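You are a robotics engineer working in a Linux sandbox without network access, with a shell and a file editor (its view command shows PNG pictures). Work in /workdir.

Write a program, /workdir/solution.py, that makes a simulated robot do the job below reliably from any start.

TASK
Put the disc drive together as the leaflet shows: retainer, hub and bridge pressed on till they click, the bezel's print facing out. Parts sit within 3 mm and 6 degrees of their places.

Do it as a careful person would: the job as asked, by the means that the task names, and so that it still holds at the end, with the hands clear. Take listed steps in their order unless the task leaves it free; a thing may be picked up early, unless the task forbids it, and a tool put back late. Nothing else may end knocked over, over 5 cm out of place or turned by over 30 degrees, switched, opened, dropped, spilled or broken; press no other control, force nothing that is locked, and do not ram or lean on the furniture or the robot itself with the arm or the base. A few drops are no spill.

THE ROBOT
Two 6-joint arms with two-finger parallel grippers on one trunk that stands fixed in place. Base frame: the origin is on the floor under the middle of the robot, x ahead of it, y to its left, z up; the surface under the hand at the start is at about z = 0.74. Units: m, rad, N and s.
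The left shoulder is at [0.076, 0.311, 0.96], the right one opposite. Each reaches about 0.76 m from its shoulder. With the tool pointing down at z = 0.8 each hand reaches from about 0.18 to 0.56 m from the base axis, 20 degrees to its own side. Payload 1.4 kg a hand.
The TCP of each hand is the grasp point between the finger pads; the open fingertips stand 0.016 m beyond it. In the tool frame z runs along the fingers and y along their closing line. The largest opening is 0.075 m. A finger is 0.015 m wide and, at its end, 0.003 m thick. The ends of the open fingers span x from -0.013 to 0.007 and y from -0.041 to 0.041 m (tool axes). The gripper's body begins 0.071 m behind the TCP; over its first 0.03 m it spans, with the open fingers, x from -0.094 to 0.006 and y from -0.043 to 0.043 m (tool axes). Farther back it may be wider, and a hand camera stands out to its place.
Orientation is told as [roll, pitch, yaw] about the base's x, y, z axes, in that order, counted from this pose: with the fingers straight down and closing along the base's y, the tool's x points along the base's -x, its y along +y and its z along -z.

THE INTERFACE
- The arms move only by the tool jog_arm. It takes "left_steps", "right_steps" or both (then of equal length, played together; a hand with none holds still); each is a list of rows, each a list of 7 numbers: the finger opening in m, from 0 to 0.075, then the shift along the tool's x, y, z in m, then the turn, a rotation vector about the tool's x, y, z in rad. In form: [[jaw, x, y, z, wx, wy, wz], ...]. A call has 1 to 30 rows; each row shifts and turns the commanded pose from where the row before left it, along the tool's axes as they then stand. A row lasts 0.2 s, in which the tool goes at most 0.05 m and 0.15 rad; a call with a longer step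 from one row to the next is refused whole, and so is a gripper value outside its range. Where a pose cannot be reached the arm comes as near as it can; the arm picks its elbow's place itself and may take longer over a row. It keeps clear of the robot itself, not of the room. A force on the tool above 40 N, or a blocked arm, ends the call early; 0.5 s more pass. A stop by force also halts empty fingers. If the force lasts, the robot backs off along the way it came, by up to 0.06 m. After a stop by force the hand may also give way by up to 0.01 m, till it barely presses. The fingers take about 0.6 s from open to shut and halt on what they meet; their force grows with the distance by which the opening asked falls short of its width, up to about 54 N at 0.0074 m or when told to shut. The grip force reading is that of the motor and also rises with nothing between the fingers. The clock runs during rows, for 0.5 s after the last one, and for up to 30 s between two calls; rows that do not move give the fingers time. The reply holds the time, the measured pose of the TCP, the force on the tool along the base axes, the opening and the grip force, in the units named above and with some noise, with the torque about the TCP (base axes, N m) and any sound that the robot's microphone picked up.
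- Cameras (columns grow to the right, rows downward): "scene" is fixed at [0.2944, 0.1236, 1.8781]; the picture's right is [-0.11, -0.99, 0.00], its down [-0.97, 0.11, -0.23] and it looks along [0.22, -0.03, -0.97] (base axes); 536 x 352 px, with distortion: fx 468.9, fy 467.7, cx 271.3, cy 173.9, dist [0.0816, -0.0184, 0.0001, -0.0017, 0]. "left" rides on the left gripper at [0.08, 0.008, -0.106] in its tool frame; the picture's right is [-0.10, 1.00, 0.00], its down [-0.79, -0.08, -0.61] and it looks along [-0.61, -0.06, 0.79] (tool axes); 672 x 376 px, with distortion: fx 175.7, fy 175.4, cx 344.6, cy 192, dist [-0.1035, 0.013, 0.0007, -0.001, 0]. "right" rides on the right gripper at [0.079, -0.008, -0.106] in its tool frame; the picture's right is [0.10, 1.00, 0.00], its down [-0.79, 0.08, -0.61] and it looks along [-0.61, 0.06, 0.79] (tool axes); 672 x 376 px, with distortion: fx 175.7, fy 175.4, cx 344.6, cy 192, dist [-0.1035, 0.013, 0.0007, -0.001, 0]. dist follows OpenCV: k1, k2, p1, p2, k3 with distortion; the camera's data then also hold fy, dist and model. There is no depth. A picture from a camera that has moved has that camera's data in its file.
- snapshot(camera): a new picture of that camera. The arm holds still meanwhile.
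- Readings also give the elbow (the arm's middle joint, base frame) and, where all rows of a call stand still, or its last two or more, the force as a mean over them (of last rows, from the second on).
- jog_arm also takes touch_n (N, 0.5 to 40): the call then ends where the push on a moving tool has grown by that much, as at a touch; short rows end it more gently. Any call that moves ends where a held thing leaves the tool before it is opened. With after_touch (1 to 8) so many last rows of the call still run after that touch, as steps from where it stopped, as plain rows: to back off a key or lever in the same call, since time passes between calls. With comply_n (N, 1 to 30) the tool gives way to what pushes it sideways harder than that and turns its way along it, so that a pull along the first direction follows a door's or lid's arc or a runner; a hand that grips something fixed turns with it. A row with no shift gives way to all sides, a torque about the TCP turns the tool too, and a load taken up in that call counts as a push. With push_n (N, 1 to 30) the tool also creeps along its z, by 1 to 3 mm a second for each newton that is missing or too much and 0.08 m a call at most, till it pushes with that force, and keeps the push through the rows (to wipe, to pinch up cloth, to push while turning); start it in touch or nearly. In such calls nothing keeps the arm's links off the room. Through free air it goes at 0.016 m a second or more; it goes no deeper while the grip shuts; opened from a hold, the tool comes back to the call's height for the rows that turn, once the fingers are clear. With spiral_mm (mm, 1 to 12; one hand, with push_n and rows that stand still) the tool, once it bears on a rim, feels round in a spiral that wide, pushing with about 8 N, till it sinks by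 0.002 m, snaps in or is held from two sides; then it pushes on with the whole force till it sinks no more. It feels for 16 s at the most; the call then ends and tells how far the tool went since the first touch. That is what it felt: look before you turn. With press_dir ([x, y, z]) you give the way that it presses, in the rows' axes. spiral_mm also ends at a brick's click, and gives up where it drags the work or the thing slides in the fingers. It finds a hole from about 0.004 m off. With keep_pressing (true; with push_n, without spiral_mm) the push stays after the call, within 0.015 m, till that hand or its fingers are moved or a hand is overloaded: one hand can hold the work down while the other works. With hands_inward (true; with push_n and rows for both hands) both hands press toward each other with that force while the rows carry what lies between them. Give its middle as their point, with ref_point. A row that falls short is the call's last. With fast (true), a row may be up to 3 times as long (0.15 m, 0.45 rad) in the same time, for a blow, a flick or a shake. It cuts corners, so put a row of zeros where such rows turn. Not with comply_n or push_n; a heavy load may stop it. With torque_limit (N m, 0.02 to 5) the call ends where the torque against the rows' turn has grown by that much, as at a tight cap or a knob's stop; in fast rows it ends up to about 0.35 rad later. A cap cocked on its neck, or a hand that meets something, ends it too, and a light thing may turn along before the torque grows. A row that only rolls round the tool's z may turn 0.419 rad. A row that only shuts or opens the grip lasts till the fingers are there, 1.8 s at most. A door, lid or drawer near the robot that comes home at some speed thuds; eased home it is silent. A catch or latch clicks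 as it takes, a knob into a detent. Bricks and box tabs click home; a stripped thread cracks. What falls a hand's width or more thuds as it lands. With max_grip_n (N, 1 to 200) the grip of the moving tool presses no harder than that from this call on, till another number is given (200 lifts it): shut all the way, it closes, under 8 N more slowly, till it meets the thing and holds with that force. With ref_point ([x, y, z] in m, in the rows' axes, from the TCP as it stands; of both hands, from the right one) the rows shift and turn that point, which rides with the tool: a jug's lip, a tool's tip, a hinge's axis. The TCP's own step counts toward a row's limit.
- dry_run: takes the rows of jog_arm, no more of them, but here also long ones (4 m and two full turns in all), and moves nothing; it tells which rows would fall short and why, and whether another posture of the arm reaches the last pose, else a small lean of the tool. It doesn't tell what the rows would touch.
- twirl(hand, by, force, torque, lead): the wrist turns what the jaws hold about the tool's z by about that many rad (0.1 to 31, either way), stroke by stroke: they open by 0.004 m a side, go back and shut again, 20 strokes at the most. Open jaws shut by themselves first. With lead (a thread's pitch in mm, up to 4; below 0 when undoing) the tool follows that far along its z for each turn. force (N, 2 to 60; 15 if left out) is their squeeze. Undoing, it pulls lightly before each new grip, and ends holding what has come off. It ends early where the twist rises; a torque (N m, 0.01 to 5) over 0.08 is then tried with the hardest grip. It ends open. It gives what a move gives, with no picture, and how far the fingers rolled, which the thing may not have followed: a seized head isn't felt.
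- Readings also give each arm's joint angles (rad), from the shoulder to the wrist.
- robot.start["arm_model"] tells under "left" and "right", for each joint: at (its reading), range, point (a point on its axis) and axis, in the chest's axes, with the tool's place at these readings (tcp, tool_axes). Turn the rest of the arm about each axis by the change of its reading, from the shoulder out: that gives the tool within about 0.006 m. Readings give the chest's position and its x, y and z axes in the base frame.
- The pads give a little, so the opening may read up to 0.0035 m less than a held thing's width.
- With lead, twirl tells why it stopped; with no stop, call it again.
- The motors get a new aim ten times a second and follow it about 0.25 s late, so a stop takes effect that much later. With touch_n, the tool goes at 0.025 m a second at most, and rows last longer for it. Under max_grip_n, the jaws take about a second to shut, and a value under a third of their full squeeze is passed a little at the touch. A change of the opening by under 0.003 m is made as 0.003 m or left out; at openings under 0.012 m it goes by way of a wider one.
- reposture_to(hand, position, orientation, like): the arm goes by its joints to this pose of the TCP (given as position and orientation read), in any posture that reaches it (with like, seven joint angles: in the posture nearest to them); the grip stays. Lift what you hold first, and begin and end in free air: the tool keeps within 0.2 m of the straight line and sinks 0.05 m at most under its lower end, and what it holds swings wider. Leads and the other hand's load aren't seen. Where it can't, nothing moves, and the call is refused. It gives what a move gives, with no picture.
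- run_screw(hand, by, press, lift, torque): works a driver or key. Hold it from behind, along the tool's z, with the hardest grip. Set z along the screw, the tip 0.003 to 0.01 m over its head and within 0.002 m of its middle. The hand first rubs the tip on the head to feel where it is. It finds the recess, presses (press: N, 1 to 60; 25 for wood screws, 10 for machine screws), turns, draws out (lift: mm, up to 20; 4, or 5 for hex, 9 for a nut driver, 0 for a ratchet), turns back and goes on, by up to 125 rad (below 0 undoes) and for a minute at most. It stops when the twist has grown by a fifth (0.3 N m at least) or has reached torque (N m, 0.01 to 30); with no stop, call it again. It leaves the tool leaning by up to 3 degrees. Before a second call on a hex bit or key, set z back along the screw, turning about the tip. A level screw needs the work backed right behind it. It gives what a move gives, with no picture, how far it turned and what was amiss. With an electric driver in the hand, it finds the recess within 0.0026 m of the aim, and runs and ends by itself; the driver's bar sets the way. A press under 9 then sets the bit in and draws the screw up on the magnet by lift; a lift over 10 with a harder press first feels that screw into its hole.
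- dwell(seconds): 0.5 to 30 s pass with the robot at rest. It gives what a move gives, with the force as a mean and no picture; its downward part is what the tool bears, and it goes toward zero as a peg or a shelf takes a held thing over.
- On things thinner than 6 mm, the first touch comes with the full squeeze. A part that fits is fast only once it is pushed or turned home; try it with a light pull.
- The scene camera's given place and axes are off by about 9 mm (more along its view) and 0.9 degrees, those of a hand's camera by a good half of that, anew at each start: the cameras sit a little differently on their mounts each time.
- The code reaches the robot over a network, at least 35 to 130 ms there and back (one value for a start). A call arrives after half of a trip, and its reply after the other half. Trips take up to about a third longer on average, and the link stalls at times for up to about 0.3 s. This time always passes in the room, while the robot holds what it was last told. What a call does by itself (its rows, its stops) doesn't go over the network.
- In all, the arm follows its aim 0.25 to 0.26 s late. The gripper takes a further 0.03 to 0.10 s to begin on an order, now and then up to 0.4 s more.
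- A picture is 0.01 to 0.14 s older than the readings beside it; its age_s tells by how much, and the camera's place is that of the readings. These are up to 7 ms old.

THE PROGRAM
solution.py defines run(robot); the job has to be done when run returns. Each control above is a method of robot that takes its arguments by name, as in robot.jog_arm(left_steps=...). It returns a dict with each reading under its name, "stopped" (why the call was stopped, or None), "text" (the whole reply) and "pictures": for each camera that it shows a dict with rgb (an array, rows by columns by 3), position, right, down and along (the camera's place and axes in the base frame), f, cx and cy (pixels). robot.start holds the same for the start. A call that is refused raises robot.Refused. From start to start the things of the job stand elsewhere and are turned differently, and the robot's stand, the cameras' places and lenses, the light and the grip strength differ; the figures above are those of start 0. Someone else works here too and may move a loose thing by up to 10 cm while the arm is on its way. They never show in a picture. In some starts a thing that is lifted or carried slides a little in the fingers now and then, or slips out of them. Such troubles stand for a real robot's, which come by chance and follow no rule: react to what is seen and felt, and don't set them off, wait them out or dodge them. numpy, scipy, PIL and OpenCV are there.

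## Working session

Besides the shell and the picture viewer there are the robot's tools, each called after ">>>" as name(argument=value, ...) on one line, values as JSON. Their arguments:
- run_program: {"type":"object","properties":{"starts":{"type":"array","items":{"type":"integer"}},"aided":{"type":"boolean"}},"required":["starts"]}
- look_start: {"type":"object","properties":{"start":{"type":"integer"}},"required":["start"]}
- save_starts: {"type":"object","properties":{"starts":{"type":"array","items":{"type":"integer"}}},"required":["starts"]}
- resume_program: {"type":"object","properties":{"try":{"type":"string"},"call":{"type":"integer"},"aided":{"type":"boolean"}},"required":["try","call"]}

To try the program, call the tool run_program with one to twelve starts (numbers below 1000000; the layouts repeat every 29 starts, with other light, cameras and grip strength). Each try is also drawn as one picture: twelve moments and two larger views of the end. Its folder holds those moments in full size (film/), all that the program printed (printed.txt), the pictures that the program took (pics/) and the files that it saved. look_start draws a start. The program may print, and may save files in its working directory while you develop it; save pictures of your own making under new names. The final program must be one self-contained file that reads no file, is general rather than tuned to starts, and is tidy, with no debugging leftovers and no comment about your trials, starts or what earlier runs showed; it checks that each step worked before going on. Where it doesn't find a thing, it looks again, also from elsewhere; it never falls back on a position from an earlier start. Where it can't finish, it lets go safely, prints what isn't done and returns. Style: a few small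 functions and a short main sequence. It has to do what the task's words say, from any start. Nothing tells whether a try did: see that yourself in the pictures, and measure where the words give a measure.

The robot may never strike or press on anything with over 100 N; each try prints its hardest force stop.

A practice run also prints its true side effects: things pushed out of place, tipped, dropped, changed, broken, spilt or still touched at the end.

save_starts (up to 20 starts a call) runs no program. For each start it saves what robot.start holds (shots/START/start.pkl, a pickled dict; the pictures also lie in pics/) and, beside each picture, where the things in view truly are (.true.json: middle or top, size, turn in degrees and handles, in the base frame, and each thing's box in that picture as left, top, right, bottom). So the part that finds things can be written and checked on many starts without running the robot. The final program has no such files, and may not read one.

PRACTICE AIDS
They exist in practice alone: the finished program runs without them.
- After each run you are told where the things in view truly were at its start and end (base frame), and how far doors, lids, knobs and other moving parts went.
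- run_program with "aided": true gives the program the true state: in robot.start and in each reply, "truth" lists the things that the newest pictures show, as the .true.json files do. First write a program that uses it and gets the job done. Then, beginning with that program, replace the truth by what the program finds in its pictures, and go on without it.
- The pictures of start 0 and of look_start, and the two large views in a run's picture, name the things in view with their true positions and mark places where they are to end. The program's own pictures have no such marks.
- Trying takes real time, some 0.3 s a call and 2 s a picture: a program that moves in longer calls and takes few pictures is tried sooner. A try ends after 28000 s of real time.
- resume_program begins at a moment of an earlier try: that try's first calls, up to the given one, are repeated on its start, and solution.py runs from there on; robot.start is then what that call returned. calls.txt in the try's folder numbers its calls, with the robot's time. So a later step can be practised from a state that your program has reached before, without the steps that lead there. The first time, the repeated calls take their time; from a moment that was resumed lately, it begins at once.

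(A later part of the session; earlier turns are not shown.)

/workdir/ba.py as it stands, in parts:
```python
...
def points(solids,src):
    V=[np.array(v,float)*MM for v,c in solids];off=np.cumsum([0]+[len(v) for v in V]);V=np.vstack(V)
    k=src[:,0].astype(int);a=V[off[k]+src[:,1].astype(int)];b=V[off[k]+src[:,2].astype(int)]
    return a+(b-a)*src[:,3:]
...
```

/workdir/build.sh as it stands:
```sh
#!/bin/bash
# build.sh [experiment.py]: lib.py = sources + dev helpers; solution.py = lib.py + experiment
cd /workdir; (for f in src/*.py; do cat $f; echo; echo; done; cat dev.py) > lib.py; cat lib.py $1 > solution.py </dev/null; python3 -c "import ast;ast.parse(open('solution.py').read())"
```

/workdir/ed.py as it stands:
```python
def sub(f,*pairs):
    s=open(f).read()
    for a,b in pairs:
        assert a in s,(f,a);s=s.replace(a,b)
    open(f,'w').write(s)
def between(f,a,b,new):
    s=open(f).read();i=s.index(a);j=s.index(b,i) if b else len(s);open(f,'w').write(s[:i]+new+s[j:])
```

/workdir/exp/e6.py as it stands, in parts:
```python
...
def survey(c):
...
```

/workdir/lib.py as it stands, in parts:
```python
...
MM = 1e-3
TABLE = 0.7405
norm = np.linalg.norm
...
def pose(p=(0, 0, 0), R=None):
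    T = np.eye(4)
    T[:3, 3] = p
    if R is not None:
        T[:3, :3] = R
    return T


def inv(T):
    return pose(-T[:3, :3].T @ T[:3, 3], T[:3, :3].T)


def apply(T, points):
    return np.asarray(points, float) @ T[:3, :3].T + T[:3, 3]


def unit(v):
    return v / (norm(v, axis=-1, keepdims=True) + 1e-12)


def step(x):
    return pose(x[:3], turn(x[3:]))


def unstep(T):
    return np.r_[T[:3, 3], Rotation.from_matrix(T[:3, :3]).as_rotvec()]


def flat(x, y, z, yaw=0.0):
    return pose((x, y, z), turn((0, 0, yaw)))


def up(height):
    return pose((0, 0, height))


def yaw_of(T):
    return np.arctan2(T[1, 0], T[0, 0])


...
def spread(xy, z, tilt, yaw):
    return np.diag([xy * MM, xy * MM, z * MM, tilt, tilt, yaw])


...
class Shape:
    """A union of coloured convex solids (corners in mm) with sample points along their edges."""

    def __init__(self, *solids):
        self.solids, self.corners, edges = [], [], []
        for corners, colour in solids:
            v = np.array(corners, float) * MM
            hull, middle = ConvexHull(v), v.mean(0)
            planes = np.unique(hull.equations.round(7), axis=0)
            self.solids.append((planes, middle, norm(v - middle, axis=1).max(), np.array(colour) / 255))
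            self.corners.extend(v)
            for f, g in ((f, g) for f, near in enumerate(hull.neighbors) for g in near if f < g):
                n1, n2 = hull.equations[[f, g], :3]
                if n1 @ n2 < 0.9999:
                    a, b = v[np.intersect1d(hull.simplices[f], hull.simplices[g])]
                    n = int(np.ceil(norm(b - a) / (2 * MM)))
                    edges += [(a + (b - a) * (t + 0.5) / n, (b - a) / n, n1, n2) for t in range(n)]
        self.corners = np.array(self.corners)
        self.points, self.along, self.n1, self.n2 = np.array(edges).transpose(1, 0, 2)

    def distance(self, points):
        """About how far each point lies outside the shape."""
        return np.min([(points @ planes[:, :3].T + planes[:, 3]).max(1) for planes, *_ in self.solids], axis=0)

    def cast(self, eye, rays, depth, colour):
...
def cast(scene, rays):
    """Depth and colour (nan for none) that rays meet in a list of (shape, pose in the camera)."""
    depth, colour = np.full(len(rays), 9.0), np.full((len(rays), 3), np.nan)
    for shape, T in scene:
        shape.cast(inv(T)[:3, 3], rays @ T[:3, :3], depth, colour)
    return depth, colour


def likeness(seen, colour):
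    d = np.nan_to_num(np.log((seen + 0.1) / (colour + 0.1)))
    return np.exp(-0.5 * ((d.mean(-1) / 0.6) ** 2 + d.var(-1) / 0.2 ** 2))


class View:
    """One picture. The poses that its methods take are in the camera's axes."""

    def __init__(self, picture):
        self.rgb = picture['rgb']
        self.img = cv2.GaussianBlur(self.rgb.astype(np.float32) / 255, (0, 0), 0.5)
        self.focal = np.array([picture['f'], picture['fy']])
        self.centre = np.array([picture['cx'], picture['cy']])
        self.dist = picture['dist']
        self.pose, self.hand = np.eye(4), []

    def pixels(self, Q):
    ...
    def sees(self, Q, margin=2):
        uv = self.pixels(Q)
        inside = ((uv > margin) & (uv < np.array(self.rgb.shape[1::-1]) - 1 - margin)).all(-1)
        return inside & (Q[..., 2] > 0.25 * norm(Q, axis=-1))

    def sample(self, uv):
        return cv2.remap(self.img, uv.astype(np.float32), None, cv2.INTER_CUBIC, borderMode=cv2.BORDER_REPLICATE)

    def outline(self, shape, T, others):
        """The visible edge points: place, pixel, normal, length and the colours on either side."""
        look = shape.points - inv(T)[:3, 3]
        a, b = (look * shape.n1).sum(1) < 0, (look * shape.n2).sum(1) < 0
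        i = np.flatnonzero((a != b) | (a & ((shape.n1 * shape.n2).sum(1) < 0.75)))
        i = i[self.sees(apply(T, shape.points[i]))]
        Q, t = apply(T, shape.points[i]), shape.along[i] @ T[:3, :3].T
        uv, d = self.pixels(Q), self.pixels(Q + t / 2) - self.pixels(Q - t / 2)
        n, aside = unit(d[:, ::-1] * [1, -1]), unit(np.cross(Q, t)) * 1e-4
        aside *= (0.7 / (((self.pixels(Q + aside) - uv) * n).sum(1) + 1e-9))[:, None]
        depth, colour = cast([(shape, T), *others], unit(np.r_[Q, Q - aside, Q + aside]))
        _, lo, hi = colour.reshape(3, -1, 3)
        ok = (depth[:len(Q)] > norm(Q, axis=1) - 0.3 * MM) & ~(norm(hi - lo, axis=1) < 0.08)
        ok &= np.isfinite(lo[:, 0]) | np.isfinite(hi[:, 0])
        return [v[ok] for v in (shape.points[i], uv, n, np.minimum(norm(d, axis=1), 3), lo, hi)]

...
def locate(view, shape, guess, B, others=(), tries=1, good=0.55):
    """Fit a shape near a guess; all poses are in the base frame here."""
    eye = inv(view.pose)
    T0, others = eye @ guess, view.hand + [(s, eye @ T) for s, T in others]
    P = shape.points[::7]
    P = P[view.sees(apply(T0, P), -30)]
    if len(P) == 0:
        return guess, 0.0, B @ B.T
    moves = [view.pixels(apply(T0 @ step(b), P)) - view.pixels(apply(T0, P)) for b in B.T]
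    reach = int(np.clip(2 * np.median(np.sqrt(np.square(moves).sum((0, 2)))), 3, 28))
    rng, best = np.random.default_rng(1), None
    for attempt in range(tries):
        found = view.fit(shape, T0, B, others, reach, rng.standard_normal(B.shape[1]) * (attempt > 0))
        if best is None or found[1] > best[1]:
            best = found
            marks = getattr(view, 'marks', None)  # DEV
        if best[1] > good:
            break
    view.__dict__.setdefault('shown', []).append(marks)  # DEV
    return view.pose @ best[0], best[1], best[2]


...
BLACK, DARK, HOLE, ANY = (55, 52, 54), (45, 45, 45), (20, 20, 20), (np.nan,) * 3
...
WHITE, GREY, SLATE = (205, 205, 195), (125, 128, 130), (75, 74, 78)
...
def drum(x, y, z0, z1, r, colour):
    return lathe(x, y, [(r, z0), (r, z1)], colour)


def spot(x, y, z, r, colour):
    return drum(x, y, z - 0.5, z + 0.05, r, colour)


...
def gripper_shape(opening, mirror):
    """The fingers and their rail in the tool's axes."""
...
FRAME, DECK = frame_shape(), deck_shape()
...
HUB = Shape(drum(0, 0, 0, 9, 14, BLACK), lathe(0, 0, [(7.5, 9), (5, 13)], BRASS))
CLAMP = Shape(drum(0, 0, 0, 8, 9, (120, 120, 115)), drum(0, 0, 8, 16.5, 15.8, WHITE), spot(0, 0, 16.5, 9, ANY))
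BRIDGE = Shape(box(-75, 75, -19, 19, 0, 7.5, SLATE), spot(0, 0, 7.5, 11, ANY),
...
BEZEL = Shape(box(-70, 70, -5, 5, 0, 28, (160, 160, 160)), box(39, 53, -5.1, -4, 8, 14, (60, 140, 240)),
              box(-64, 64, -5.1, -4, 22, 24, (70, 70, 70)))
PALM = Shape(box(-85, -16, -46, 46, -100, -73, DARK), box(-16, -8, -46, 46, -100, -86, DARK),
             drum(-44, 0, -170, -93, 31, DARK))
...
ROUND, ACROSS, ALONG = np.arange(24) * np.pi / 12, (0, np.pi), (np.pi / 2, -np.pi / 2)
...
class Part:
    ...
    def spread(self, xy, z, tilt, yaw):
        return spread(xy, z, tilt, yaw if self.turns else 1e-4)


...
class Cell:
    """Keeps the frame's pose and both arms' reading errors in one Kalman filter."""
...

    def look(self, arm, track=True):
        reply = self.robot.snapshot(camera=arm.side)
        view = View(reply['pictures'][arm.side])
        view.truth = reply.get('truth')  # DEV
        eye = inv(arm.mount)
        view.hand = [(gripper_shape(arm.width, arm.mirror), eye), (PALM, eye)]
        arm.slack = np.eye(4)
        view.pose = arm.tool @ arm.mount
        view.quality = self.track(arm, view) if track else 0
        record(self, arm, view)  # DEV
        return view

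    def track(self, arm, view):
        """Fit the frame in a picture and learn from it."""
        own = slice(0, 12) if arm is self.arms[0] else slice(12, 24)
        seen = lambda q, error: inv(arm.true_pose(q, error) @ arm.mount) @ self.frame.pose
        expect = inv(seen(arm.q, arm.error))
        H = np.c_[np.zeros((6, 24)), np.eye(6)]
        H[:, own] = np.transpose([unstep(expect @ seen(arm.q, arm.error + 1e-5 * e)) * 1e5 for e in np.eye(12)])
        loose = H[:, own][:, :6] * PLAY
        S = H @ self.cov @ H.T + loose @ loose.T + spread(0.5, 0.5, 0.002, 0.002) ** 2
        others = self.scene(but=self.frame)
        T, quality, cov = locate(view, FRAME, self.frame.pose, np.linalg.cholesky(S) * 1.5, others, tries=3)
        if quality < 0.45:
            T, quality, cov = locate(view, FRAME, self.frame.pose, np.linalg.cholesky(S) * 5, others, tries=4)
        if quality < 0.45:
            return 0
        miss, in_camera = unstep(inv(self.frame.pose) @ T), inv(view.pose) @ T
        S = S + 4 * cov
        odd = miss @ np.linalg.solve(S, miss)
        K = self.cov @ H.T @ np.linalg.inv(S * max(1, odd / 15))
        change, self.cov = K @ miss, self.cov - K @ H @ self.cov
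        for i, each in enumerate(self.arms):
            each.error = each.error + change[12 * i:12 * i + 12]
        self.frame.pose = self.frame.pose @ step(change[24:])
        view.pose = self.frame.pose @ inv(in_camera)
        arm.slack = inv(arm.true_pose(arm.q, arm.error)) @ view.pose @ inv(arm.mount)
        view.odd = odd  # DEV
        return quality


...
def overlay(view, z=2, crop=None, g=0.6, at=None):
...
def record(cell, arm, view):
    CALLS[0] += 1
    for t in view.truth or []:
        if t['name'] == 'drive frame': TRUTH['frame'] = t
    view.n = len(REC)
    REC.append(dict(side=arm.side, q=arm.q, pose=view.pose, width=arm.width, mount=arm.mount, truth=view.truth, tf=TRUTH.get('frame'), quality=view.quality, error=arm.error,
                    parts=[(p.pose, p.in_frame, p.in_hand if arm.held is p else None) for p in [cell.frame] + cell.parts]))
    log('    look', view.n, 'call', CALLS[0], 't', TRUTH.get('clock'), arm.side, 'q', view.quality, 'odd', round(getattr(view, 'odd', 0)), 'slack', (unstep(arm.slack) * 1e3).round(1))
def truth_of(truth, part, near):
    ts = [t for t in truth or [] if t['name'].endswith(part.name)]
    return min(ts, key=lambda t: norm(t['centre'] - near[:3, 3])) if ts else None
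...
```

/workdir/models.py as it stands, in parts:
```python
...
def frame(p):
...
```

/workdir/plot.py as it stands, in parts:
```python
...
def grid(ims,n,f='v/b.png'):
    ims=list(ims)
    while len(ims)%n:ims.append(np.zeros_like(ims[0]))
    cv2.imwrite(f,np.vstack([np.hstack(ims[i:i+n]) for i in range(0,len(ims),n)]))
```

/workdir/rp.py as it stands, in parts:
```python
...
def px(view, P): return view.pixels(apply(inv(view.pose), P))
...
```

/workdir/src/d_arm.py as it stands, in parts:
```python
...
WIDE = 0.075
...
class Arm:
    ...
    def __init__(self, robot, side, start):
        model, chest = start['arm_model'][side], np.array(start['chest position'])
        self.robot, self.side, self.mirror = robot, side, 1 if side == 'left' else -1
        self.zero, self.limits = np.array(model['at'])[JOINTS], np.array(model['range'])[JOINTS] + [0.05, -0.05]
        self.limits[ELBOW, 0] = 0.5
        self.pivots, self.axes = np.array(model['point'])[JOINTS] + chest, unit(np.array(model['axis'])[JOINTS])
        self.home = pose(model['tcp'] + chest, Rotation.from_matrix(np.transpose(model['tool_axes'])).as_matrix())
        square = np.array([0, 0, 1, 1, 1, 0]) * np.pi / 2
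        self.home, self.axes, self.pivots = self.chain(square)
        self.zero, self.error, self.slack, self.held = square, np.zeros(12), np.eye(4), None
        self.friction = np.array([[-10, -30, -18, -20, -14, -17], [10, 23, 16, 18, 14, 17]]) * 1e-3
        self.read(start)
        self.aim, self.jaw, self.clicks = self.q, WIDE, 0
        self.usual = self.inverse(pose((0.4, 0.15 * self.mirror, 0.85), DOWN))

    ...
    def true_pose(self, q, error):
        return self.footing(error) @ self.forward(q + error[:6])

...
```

View /workdir/v/b.png

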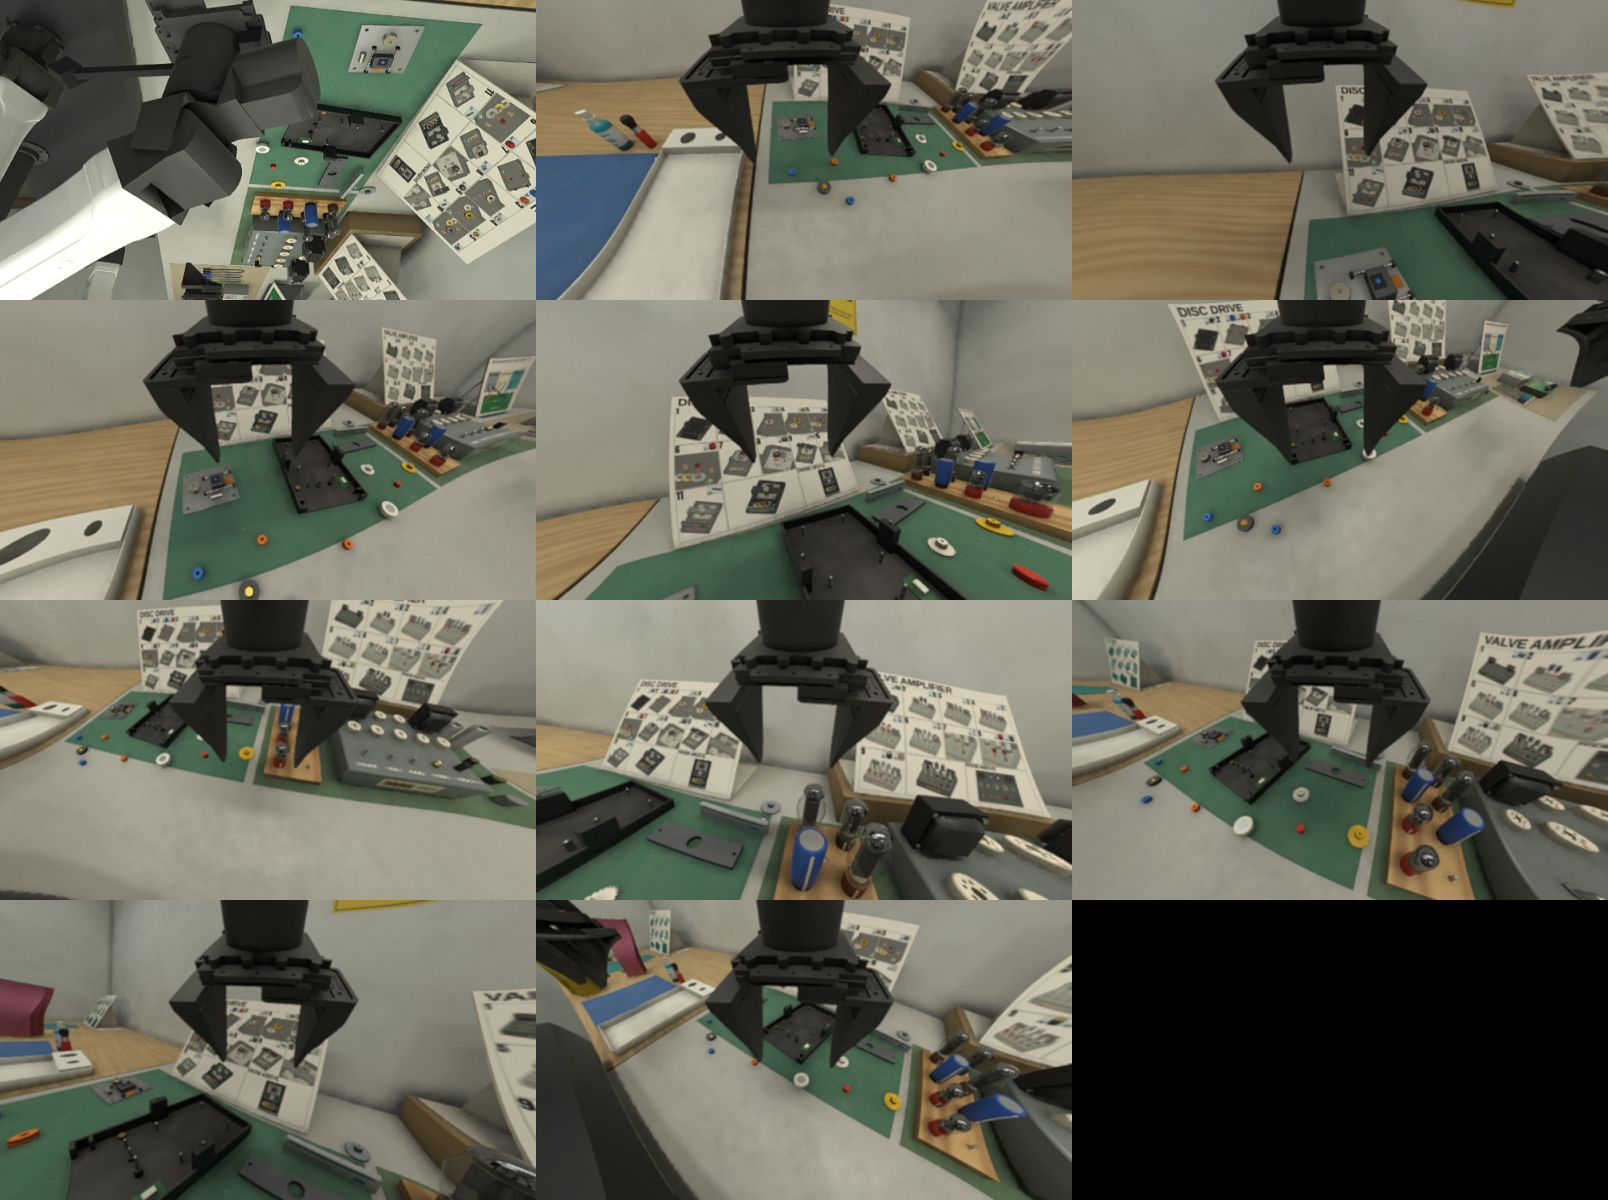

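```bash
cd /workdir && cp -r src old/src3 && python3 - <<'E'
from ed import *
sub('src/b_vis.py',
("""    \"\"\"A union of coloured convex solids (corners in mm) with sample points along their edges.\"\"\"

    def __init__(self, *solids):
        self.solids, self.corners, edges = [], [], []
""","""    \"\"\"A union of coloured convex solids (corners in mm) with sample points on their edges and faces.\"\"\"

    def __init__(self, *solids):
        self.solids, self.hulls, edges, faces = [], [], [], []
"""),
("""            self.corners.extend(v)
""","""            self.hulls.append(v)
            faces.extend(v[hull.simplices])
"""),
("""        self.corners = np.array(self.corners)
        self.points, self.along, self.n1, self.n2 = np.array(edges).transpose(1, 0, 2)

    def distance(self, points):
        \"\"\"About how far each point lies outside the shape.\"\"\"
        return np.min([(points @ planes[:, :3].T + planes[:, 3]).max(1) for planes, *_ in self.solids], axis=0)
""","""        self.points, self.along, self.n1, self.n2 = np.array(edges).transpose(1, 0, 2)
        self.corners, faces, rng = np.vstack(self.hulls), np.array(faces), np.random.default_rng(0)
        area = norm(np.cross(faces[:, 1] - faces[:, 0], faces[:, 2] - faces[:, 0]), axis=1)
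        self.skin = np.einsum('nk,nkj->nj', rng.dirichlet(np.ones(3), 4000), rng.choice(faces, 4000, p=area / area.sum()))
"""),
("""def likeness(seen, colour):""","""def likeness(seen, colour, hue=0.2):"""),("d.var(-1) / 0.2 ** 2","d.var(-1) / hue ** 2"),
("""    def __init__(self, picture):
        self.rgb = picture['rgb']
        self.img = cv2.GaussianBlur(self.rgb.astype(np.float32) / 255, (0, 0), 0.5)""","""    def __init__(self, picture, gain=1.0):
        self.rgb = picture['rgb']
        self.img = cv2.GaussianBlur(np.float32(self.rgb * gain / 255), (0, 0), 0.5)"""),
("""    def outline(self, shape, T, others):""","""    def colours(self, Q, others):
        \"\"\"The picture's colours at an array of points, and whether each is in sight.\"\"\"
        sight = self.sees(Q)
        sight[sight] = cast(others, unit(Q[sight]))[0] > norm(Q[sight], axis=1) - 0.3 * MM
        return np.maximum(self.sample(self.pixels(Q)), 0), sight

    def among(self, things):
        \"\"\"The hand and some things of the base frame, in the camera's axes.\"\"\"
        return self.hand + [(shape, inv(self.pose) @ T) for shape, T in things]

    def outline(self, shape, T, others):"""),
("""    eye = inv(view.pose)
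    T0, others = eye @ guess, view.hand + [(s, eye @ T) for s, T in others]
""","""    T0, others = inv(view.pose) @ guess, view.among(others)
"""))
between('src/e_cell.py',"    def look(self","        expect =",'''    def look(self, arm, track=False):
        reply = self.robot.snapshot(camera=arm.side)
        view = View(reply['pictures'][arm.side], arm.gain)
        view.truth = reply.get('truth')  # DEV
        view.arm, view.q, arm.slack = arm, arm.q, np.eye(4)
        view.hand = [(shape, inv(arm.mount)) for shape in (gripper_shape(arm.width, arm.mirror), PALM)]
        view.pose = arm.tool @ arm.mount
        view.quality = track and self.track(view)
        arm.slack = inv(arm.tool) @ view.pose @ inv(arm.mount)
        record(self, arm, view)  # DEV
        return view

    def track(self, view):
        """Fit the frame in a picture and learn from it."""
        arm = view.arm
        own = slice(0, 12) if arm is self.arms[0] else slice(12, 24)
        view.pose = arm.true_pose(view.q, arm.error) @ arm.mount
        seen = lambda error: inv(arm.true_pose(view.q, error) @ arm.mount) @ self.frame.pose
''')
sub('src/e_cell.py',("seen(arm.q, arm.error","seen(arm.error"),("""        arm.slack = inv(arm.true_pose(arm.q, arm.error)) @ view.pose @ inv(arm.mount)
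""",""))
sub('src/d_arm.py',("self.aim, self.jaw, self.clicks = self.q, WIDE, 0","self.aim, self.jaw, self.clicks, self.gain = self.q, WIDE, 0, 1.0"))
sub('src/c_models.py',("""CLAMP = Shape(drum(0, 0, 0, 8, 9, (120, 120, 115)), drum(0, 0, 8, 16.5, 15.8, WHITE), spot(0, 0, 16.5, 9, ANY))""","""CLAMP = Shape(drum(0, 0, 8, 16.5, 15.8, WHITE), drum(0, 0, 0, 8, 9, (120, 120, 115)), spot(0, 0, 16.5, 9, ANY))"""))
E
cat > sv.py <<'E'
"""replay of recorded surveys"""
from lib import *
import lib
from plot import grid
lib.log=lambda *a:None
class Fake:
    def snapshot(s,camera): return dict(pictures={camera:s.o['picture']},truth=s.o['truth'])
def load(s,run='015'):
    st,out=pickle.load(open(f'runs/{run}_start{s}/survey.pkl','rb'));f=Fake();c=Cell(f,st);views=[];truth={}
    for o in out:
        for t in o['truth']:truth[t['name'],tuple(t['centre'])]=t
    for a in c.arms:
        mine=[o for o in out if o['side']==a.side]
        for i,o in enumerate(mine[-1:]+mine[::-1]):
            f.o=o;a.q=o['q'];a.width=o['width'];v=c.look(a)
            if i:views.append(v)
            else:a.gain=white_balance(v)
    return c,views,list(truth.values())
def show(im):
    im=np.nan_to_num(im)
    if im.ndim==2:im=np.dstack([im]*3)
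    return np.ascontiguousarray((np.clip(im,0,1)*255).astype(np.uint8)[::-1,::-1,::-1])
E
cat > src/f_table.py <<'E'
# ---------------------------------------------------------------- maps of the table

GRAIN = 2 * MM
CELLS = np.dstack([*np.mgrid[0.15:0.87:GRAIN, -0.56:0.56:GRAIN], np.full((360, 560), TABLE)])
BARE, MAT = np.full(3, 0.6), np.array([0.24, 0.4, 0.31])


def cell_of(points):
    return np.int32((points[..., :2] - CELLS[0, 0, :2]) / GRAIN + 0.5)


def disc(radius):
    return cv2.getStructuringElement(cv2.MORPH_ELLIPSE, (2 * round(radius / GRAIN) + 1,) * 2)


def from_above(view, height=0.0, things=()):
    """A picture laid onto a level plane over the table, and how well it shows each cell."""
    Q = apply(inv(view.pose) @ up(height), CELLS)
    seen, sight = view.colours(Q, view.among(things))
    sharpness = (view.pose[2, 3] - TABLE) * 0.09 / norm(Q, axis=2) ** 3
    return seen, cv2.erode(np.uint8(sight), disc(4 * MM)) * np.clip(sharpness - 0.15, 0, 1)


def white_balance(view):
    seen, weight = from_above(view)
    return BARE / np.median(seen[(weight > 0) & (abs(CELLS[..., :2] - [0.31, 0]) < [0.06, 0.2]).all(2)], axis=0)


def blend(layers, feature, doubt):
    """The weighted mean of a feature of pictures seen from above."""
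    total = sum(np.atleast_3d(feature(seen)) * weight[..., None] for seen, weight in layers)
    return np.float32(total / (doubt + sum(weight for _, weight in layers))[..., None])
E
cat > an.py <<'E'
from sv import *
ims=[]
for s in range(58,70):
    c,V,tr=load(s);c.frame.pose=true_pose(tr[0]) if 'frame' in tr[0]['name'] else None
    t=time.time();q=[c.track(v) for v in V];t1=time.time()
    for v in V:v.pose=v.arm.true_pose(v.q,v.arm.error)@v.arm.mount
    L=[from_above(v,.004) for v in V];im=blend(L,lambda s:s,1e-3);ims.append(show(im))
    m=im[(im[...,1]>1.25*im[...,0])&(im[...,1]>.2)]
    print(s,np.array(q),c.arms[0].gain,c.arms[1].gain,'mat',np.median(m,0),unstep(inv(true_pose(tr[0]))@c.frame.pose)[[0,1,5]]*1e3,round(t1-t),round(time.time()-t1))
grid(ims[:9],3)
E
./build.sh; python3 an.py
```

```text
58 [0.58 0.64 0.6  0.62 0.6  0.55 0.62 0.63 0.61 0.62] [0.93 0.95 1.05] [1.08 1.06 1.17] mat [0.25 0.36 0.32] [0.58 2.22 4.79] 3 1
59 [0.55 0.49 0.6  0.62 0.58 0.56 0.54 0.58 0.68 0.58] [0.98 1.   1.11] [0.96 0.98 1.08] mat [0.24 0.35 0.3 ] [ 1.03  2.2  -8.71] 3 1
60 [0.7  0.63 0.66 0.72 0.68 0.53 0.58 0.61 0.66 0.55] [0.8  0.78 0.79] [0.75 0.74 0.77] mat [0.27 0.38 0.33] [ 1.27  2.32 -0.03] 3 1
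61 [0.62 0.59 0.58 0.58 0.64 0.72 0.64 0.67 0.68 0.66] [0.93 0.93 1.01] [0.87 0.9  1.  ] mat [0.25 0.36 0.3 ] [-1.67  0.08 -8.45] 2 1
62 [0.58 0.71 0.54 0.64 0.59 0.68 0.68 0.71 0.74 0.69] [0.83 0.86 0.95] [0.83 0.84 0.91] mat [0.27 0.39 0.33] [-5.5   2.98  9.18] 2 1
63 [0.64 0.73 0.57 0.66 0.62 0.7  0.66 0.7  0.79 0.68] [0.74 0.74 0.77] [0.76 0.76 0.81] mat [0.24 0.35 0.3 ] [ -2.94   1.65 -13.2 ] 2 1
64 [0.58 0.61 0.57 0.64 0.58 0.63 0.62 0.68 0.69 0.63] [0.93 0.88 0.96] [0.99 0.99 1.15] mat [0.26 0.38 0.32] [-0.52  0.73 -9.63] 2 1
65 [0.6  0.57 0.59 0.67 0.6  0.62 0.54 0.63 0.67 0.62] [1.09 1.08 1.18] [0.91 0.91 0.99] mat [0.26 0.38 0.33] [-1.78  1.42  4.38] 3 1
66 [0.49 0.   0.54 0.61 0.51 0.52 0.55 0.56 0.64 0.56] [1.14 1.1  1.13] [1.02 1.02 1.08] mat [0.26 0.38 0.32] [-1.21  0.49 10.78] 5 1
67 [0.63 0.62 0.68 0.66 0.63 0.62 0.63 0.64 0.67 0.63] [0.93 0.92 1.  ] [0.85 0.79 0.82] mat [0.25 0.36 0.31] [ 3.95  1.12 -3.18] 2 1
68 [0.6  0.54 0.62 0.69 0.64 0.61 0.61 0.64 0.71 0.63] [0.74 0.75 0.82] [0.81 0.84 0.93] mat [0.25 0.35 0.3 ] [-0.09  4.75 -2.44] 2 1
69 [0.   0.51 0.52 0.57 0.51 0.64 0.62 0.68 0.69 0.65] [0.81 0.85 0.94] [0.85 0.9  1.01] mat [0.25 0.36 0.31] [-2.38  2.23  1.91] 4 1
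```

View /workdir/v/b.png

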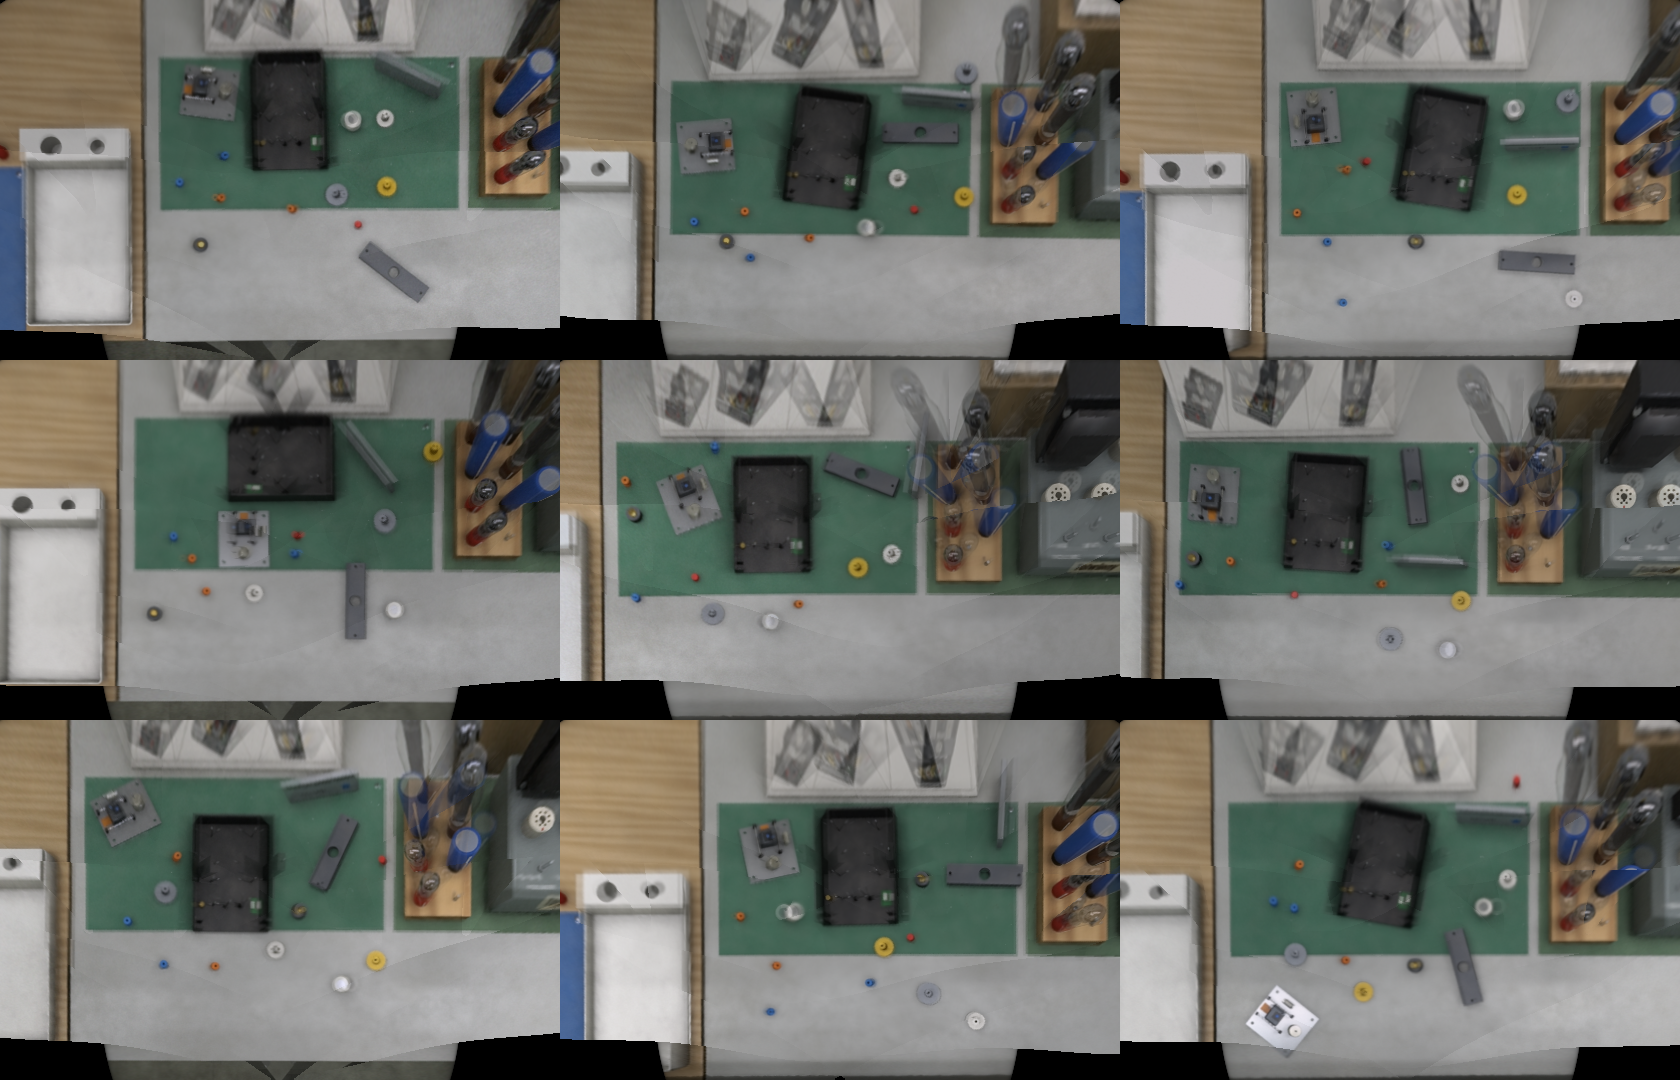

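```bash
cd /workdir && cat > src/j_find.py <<'E'
# ---------------------------------------------------------------- finding the parts

def edge_directions(seen):
    """Each cell's edge direction as a double angle, saturating with the contrast."""
    gx, gy = np.gradient(np.sqrt(seen), axis=(0, 1))
    xx, yy, xy = (gx * gx).sum(2), (gy * gy).sum(2), (gx * gy).sum(2)
    return np.dstack([xx - yy, 2 * xy]) / (xx + yy + 0.02 ** 2)[..., None]


def candidates(views, shape, yaws, things, count=5):
    """The poses at which the outline and colour of a shape's main solid match the pictures best."""
    corners, paint = shape.hulls[0], shape.solids[0][3]
    layers = [from_above(view, corners[:, 2].max(), things) for view in views]
    features = blend(layers, lambda seen: np.dstack([edge_directions(seen), likeness(seen, paint)]), 0.2)
    size, scores = int(norm(corners[:, :2], axis=1).max() / GRAIN) + 4, []
    for yaw in yaws:
        outline = cv2.convexHull(np.int32(16 * (apply(flat(0, 0, 0, yaw), corners)[:, 1::-1] / GRAIN + size)))
        mask = cv2.fillConvexPoly(np.zeros((2 * size + 1,) * 2, np.float32), outline, 1, shift=4)
        gx, gy = np.gradient(cv2.GaussianBlur(mask, (0, 0), 0.7))
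        edge = (gx + 1j * gy) ** 2
        kernels = edge.real / abs(edge).sum(), edge.imag / abs(edge).sum(), mask / mask.sum()
        a, b, colour = (cv2.filter2D(features[..., i], -1, kernel) for i, kernel in enumerate(kernels))
        scores.append((a + b) * (0.15 + colour))
    best, which = np.max(scores, 0), np.argmax(scores, 0)
    for _ in range(count):
        at = np.unravel_index(best.argmax(), best.shape)
        candidates.score = best[at]  # DEV
        yield flat(*CELLS[at], yaws[which[at]])
        cv2.circle(best, (int(at[1]), int(at[0])), 7, 0, -1)


def resemblance(view, shape, T, things):
    """How well the picture has a shape's colours at a pose, and how well it shows that pose."""
    scene = view.among([(shape, T), *things])
    Q = apply(inv(view.pose) @ T, shape.skin)
    seen, sight = view.colours(Q[None], scene)
    if sight.mean() < 0.08:
        return 0.0, 0.0
    like = likeness(seen[sight], cast(scene, unit(Q[sight[0]]))[1])
    return like.mean(), sight.mean() * (0.3 / max(norm(Q.mean(0)), 0.15)) ** 3


def rate(views, part, guess, doubt, things):
    """How surely a part lies near a guess, going by all pictures, and its pose there."""
    fits = []
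    for view in views:
        weight = resemblance(view, part.shape, guess, things)[1]
        if weight > 0.06:
            T, quality, _ = locate(view, part.shape, guess, doubt, things)
            fits.append((weight, quality * resemblance(view, part.shape, T, things)[0], unstep(inv(guess) @ T)))
    if not fits:
        return 0.0, guess
    weights, scores, ways = map(np.array, zip(*fits))
    way = np.average(ways, axis=0, weights=weights * scores ** 2 + 1e-9)
    return weights @ scores / (weights.sum() + 0.1), guess @ step(way * [1, 1, 0, 0, 0, 1])
E
cat > an.py <<'E'
from sv import *
import sys
COL={}
for s in range(58+int(sys.argv[1]),70,2):
    c,V,tr=load(s);c.frame.pose=true_pose(tr[0])
    q=[c.track(v) for v in V]
    for v in V:v.pose=v.arm.true_pose(v.q,v.arm.error)@v.arm.mount
    line=[];t0=time.time()
    for p in c.parts[1::2][:2]+c.parts[4:]:
        things=[(FRAME,c.frame.pose)];good=[];bad=[(0,0,'')]
        for i,T in enumerate(candidates(V,p.shape,np.arange(0,np.pi,.05) if p.turns else [0],things)):
            sc=candidates.score
            r,T=max((rate(V,p,T@flat(0,0,0,y),p.spread(2.5,.01,1e-4,.02),things) for y in ACROSS[:1+(p.turns==1)]),key=lambda a:a[0])
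            t=min(tr,key=lambda t:norm(t['centre'][:2]-T[:2,3]));d=norm(t['centre'][:2]-T[:2,3])
            if d<.015 and t['name'].endswith(p.name):
                good.append(f'{i}:{sc*100:.0f}/{r*100:.0f}')
                h=p.shape.hulls[0];P=apply(T,np.c_[h[:,:2]*.72,0*h[:,0]+h[:,2].max()])
                for v in V:
                    a,b=v.colours(apply(inv(v.pose),P)[None],v.hand)
                    if norm(v.pose[:3,3]-T[:3,3])<.4:COL.setdefault(p.name,[]).extend(a[b])
            else:bad.append((r,sc,t['name'][-4:] if d<.02 else ''))
        b=max(bad);line.append(f"{p.name[:3]} {','.join(good)}|{b[1]*100:.0f}/{b[0]*100:.0f}{b[2]}")
    print(s,round(time.time()-t0),'  '.join(line),flush=True)
if sys.argv[1]=='0':
  for k,v in COL.items():print(k,(np.percentile(v,[10,50,90],axis=0)*255).round().astype(int).tolist())
E
./build.sh; export OMP_NUM_THREADS=1; python3 an.py 0 > v/o0.txt & python3 an.py 1 > v/o1.txt; wait; cat v/o1.txt v/o0.txt
```

```text
59 42 blu 0:56/29,1:33/25|16/3  ora 0:51/25,1:28/23|23/17gear  whi 0:64/57|43/30lamp  yel 0:56/36,2:10/10|9/2alve  gre 2:35/47|42/20  ret 0:43/29|20/15mper  dec 0:45/43,2:30/17|30/11  hub 0:40/41|36/15  bri 0:55/59,4:41/39|43/40  cla 0:79/61|32/27gear  bez 0:57/45,1:48/37|46/38ezel
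61 40 blu 0:44/29,1:42/27|10/3  ora 0:40/21,1:31/19|20/17gear  whi 0:55/51|46/38lamp  yel 0:44/35,3:8/8|8/3itor  gre 0:59/56|31/21  ret 0:34/27|23/12mper  dec 0:59/45,4:33/16|36/15  hub 0:47/37|32/22  bri 0:63/64,2:46/50|47/44idge  cla 0:66/58|34/29gear  bez 0:59/48,4:48/43|49/42ezel
63 44 blu 0:41/32,1:28/28|15/4deck  ora 0:41/25,1:40/24|19/15gear  whi 0:60/56|41/32lamp  yel 0:41/22|7/3  gre 0:44/53|35/18lamp  ret 2:24/14|29/16mper  dec 0:38/42|28/14  hub 0:35/37|32/18deck  bri 0:49/63,2:37/40,3:37/45|36/22  cla 0:66/60|40/33gear  bez 0:69/55,1:55/47,2:54/45|47/39
65 37 blu 0:46/23,1:37/27|15/3  ora 0:50/24,1:45/22|24/19gear  whi 0:48/60|44/33lamp  yel 0:51/32|9/3alve  gre 0:41/51|32/20  ret 0:38/25|19/16alve  dec 0:47/43|33/14  hub 1:34/39|37/20  bri 0:49/66,1:36/44|35/20  cla 0:81/67|50/40gear  bez |53/23
67 39 blu 0:48/31,1:35/25|14/4deck  ora 0:42/26,1:38/24|25/17gear  whi 0:50/59|42/35lamp  yel 0:58/40,2:9/12|8/2  gre 0:61/62|37/19  ret 0:37/26|30/15mper  dec 0:39/43|26/13  hub 1:34/38|36/21  bri 0:53/63,1:40/41|40/33  cla 0:67/64|27/35gear  bez 0:60/55,2:51/46|52/42
69 43 blu 0:40/20,1:31/21|16/3  ora 0:37/18,1:32/20|20/9gear  whi 0:50/54|47/29lamp  yel 0:33/14|9/2alve  gre 0:56/51|29/16  ret 2:21/12|28/16mper  dec 0:45/36,4:25/17|29/16  hub 2:34/29|39/19  bri 0:52/64|43/28  cla 0:68/59|44/39gear  bez 0:70/47,1:56/39|47/43
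58 41 blu 0:51/31,1:51/31|13/4  ora 0:45/24,1:37/23|22/16gear  whi 0:67/59|45/33lamp  yel 0:60/40|9/4itor  gre 0:67/61|31/24  ret 1:28/19|31/15mper  dec 0:38/39|31/13  hub 0:54/40|30/21  bri 0:63/63,1:45/41,2:43/46|37/38  cla 0:80/75|36/29gear  bez 1:56/52|50/47ezel
60 39 blu 0:41/24,1:37/25|14/4deck  ora 0:45/23,1:37/22|21/15gear  whi 1:49/52|49/43lamp  yel 0:59/37|11/3alve  gre 0:53/54|35/20  ret 0:39/29|18/14alve  dec 0:49/44|37/14  hub 0:42/37|35/19deck  bri 0:68/46,1:51/30,2:50/31|42/25  cla 0:74/64|59/43gear  bez 0:61/53|48/24
62 44 blu 0:37/26,1:34/21|14/4  ora 0:38/20,1:33/22|21/16gear  whi 0:61/60|40/32lamp  yel 0:58/36|7/2alve  gre 0:53/52|33/20  ret 0:41/23|14/16alve  dec 0:43/41|25/17deck  hub 4:24/26|36/19  bri 0:52/66,2:39/42|39/20  cla 0:69/59|45/29gear  bez |44/43
64 37 blu 0:51/31,1:30/23|12/4  ora 0:37/23,1:34/23|19/13iner  whi 0:51/56|44/24lamp  yel 0:44/21|10/3alve  gre 0:59/57|45/22  ret 0:31/29|26/16mper  dec 0:43/38|28/13  hub 1:32/34|38/18  bri 0:54/62,2:40/43|39/42idge  cla 0:72/67|28/29gear  bez 0:50/51|43/41ezel
66 40 blu 0:55/29,1:51/28|13/2deck  ora 0:47/20,1:33/16|25/11gear  whi 0:68/59|57/38lamp  yel 0:46/19|10/2alve  gre 0:62/48|34/20  ret 3:17/11|32/13mper  dec 0:47/25|35/16  hub 0:51/32|35/11  bri 0:58/52,1:44/40|43/39idge  cla 0:72/57|49/26gear  bez 0:61/44,3:46/35|52/37ezel
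68 41 blu 0:37/29,1:36/25|11/1lamp  ora 0:48/26,1:40/23|24/14gear  whi 0:73/61|40/31lamp  yel 0:41/24|9/2alve  gre 0:56/56|26/21deck  ret 2:24/16|31/16mper  dec 0:50/37|28/12  hub 0:36/36|29/14idge  bri 0:52/62|39/43  cla 0:70/65|41/34gear  bez 0:56/47|50/40
blue damper [[48, 82, 122], [60, 98, 146], [76, 114, 166]]
orange damper [[132, 82, 42], [161, 101, 57], [187, 119, 82]]
white gear [[152, 151, 149], [174, 173, 171], [202, 200, 199]]
yellow gear [[158, 134, 47], [181, 152, 64], [197, 169, 86]]
grey gear [[104, 108, 115], [120, 124, 132], [136, 140, 148]]
retainer [[115, 50, 45], [159, 73, 66], [182, 113, 110]]
deck [[91, 92, 93], [113, 115, 117], [202, 206, 219]]
hub [[64, 65, 61], [77, 79, 75], [95, 94, 89]]
bridge [[73, 75, 80], [83, 85, 90], [102, 103, 111]]
clamp [[171, 170, 168], [190, 188, 190], [216, 216, 217]]
bezel [[95, 99, 103], [122, 128, 129], [145, 147, 154]]
```

```bash
cd /workdir && cat > an2.py <<'E'
from sv import *
from rp import draw,px
ims=[]
for s in (62,65,58,69):
    c,V,tr=load(s);c.frame.pose=true_pose(tr[0])
    q=[c.track(v) for v in V]
    for v in V:v.pose=v.arm.true_pose(v.q,v.arm.error)@v.arm.mount;v.shown=[]
    p=c.parts[-1];T=true_pose(truth_of(tr,p,np.eye(4)));things=[(FRAME,c.frame.pose)]
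    print(s,[(round(candidates.score,2),(C[:2,3]*1e3).round().tolist(),round(np.degrees(yaw_of(C)))) for C in candidates(V,p.shape,np.arange(0,np.pi,.05),things,8)],rate(V,p,T,p.spread(2.5,.01,1e-4,.02),things)[0])
    for v in sorted(V,key=lambda v:-resemblance(v,BEZEL,T,things)[1])[:3]:
        v.shown=[];at=px(v,apply(T,(0,0,.014)));ims.append(overlay(v,3,(270,240),at=at))
        T1,q,_=locate(v,BEZEL,T,p.spread(2.5,.01,1e-4,.02),things);im=overlay(v,3,(270,240),at=at);cv2.putText(im,f'{q:.2f} {np.round(resemblance(v,BEZEL,T1,things),2)}',(3,15),0,.5,(0,255,255));ims.append(im)
grid(ims,6)
E
python3 an2.py
```

```text
62 [(np.float32(0.45), [684.0, 34.0], 92), (np.float32(0.45), [684.0, 58.0], 92), (np.float32(0.44), [684.0, 88.0], 89), (np.float32(0.44), [684.0, 12.0], 92), (np.float32(0.44), [684.0, 108.0], 89), (np.float32(0.43), [684.0, -4.0], 92), (np.float32(0.43), [312.0, 468.0], 0), (np.float32(0.43), [684.0, 126.0], 89)] 0.3208997678519791
65 [(np.float32(0.53), [304.0, 480.0], 0), (np.float32(0.53), [476.0, 372.0], 92), (np.float32(0.52), [320.0, 480.0], 0), (np.float32(0.51), [336.0, 480.0], 0), (np.float32(0.51), [476.0, 388.0], 92), (np.float32(0.5), [352.0, 480.0], 0), (np.float32(0.49), [476.0, 404.0], 92), (np.float32(0.49), [294.0, 302.0], 0)] 0.47914967432215294
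58 [(np.float32(0.56), [228.0, 370.0], 92), (np.float32(0.56), [706.0, -256.0], 63), (np.float32(0.53), [228.0, 394.0], 92), (np.float32(0.5), [712.0, -242.0], 63), (np.float32(0.5), [228.0, 412.0], 92), (np.float32(0.49), [298.0, 478.0], 0), (np.float32(0.49), [314.0, 478.0], 0), (np.float32(0.49), [422.0, 300.0], 0)] 0.51722093315721
69 [(np.float32(0.7), [646.0, -72.0], 89), (np.float32(0.56), [644.0, -86.0], 89), (np.float32(0.55), [646.0, -56.0], 89), (np.float32(0.49), [644.0, -102.0], 89), (np.float32(0.47), [680.0, 120.0], 89), (np.float32(0.47), [680.0, 136.0], 89), (np.float32(0.46), [680.0, 104.0], 89), (np.float32(0.46), [680.0, 152.0], 89)] 0.39626906349567104
```

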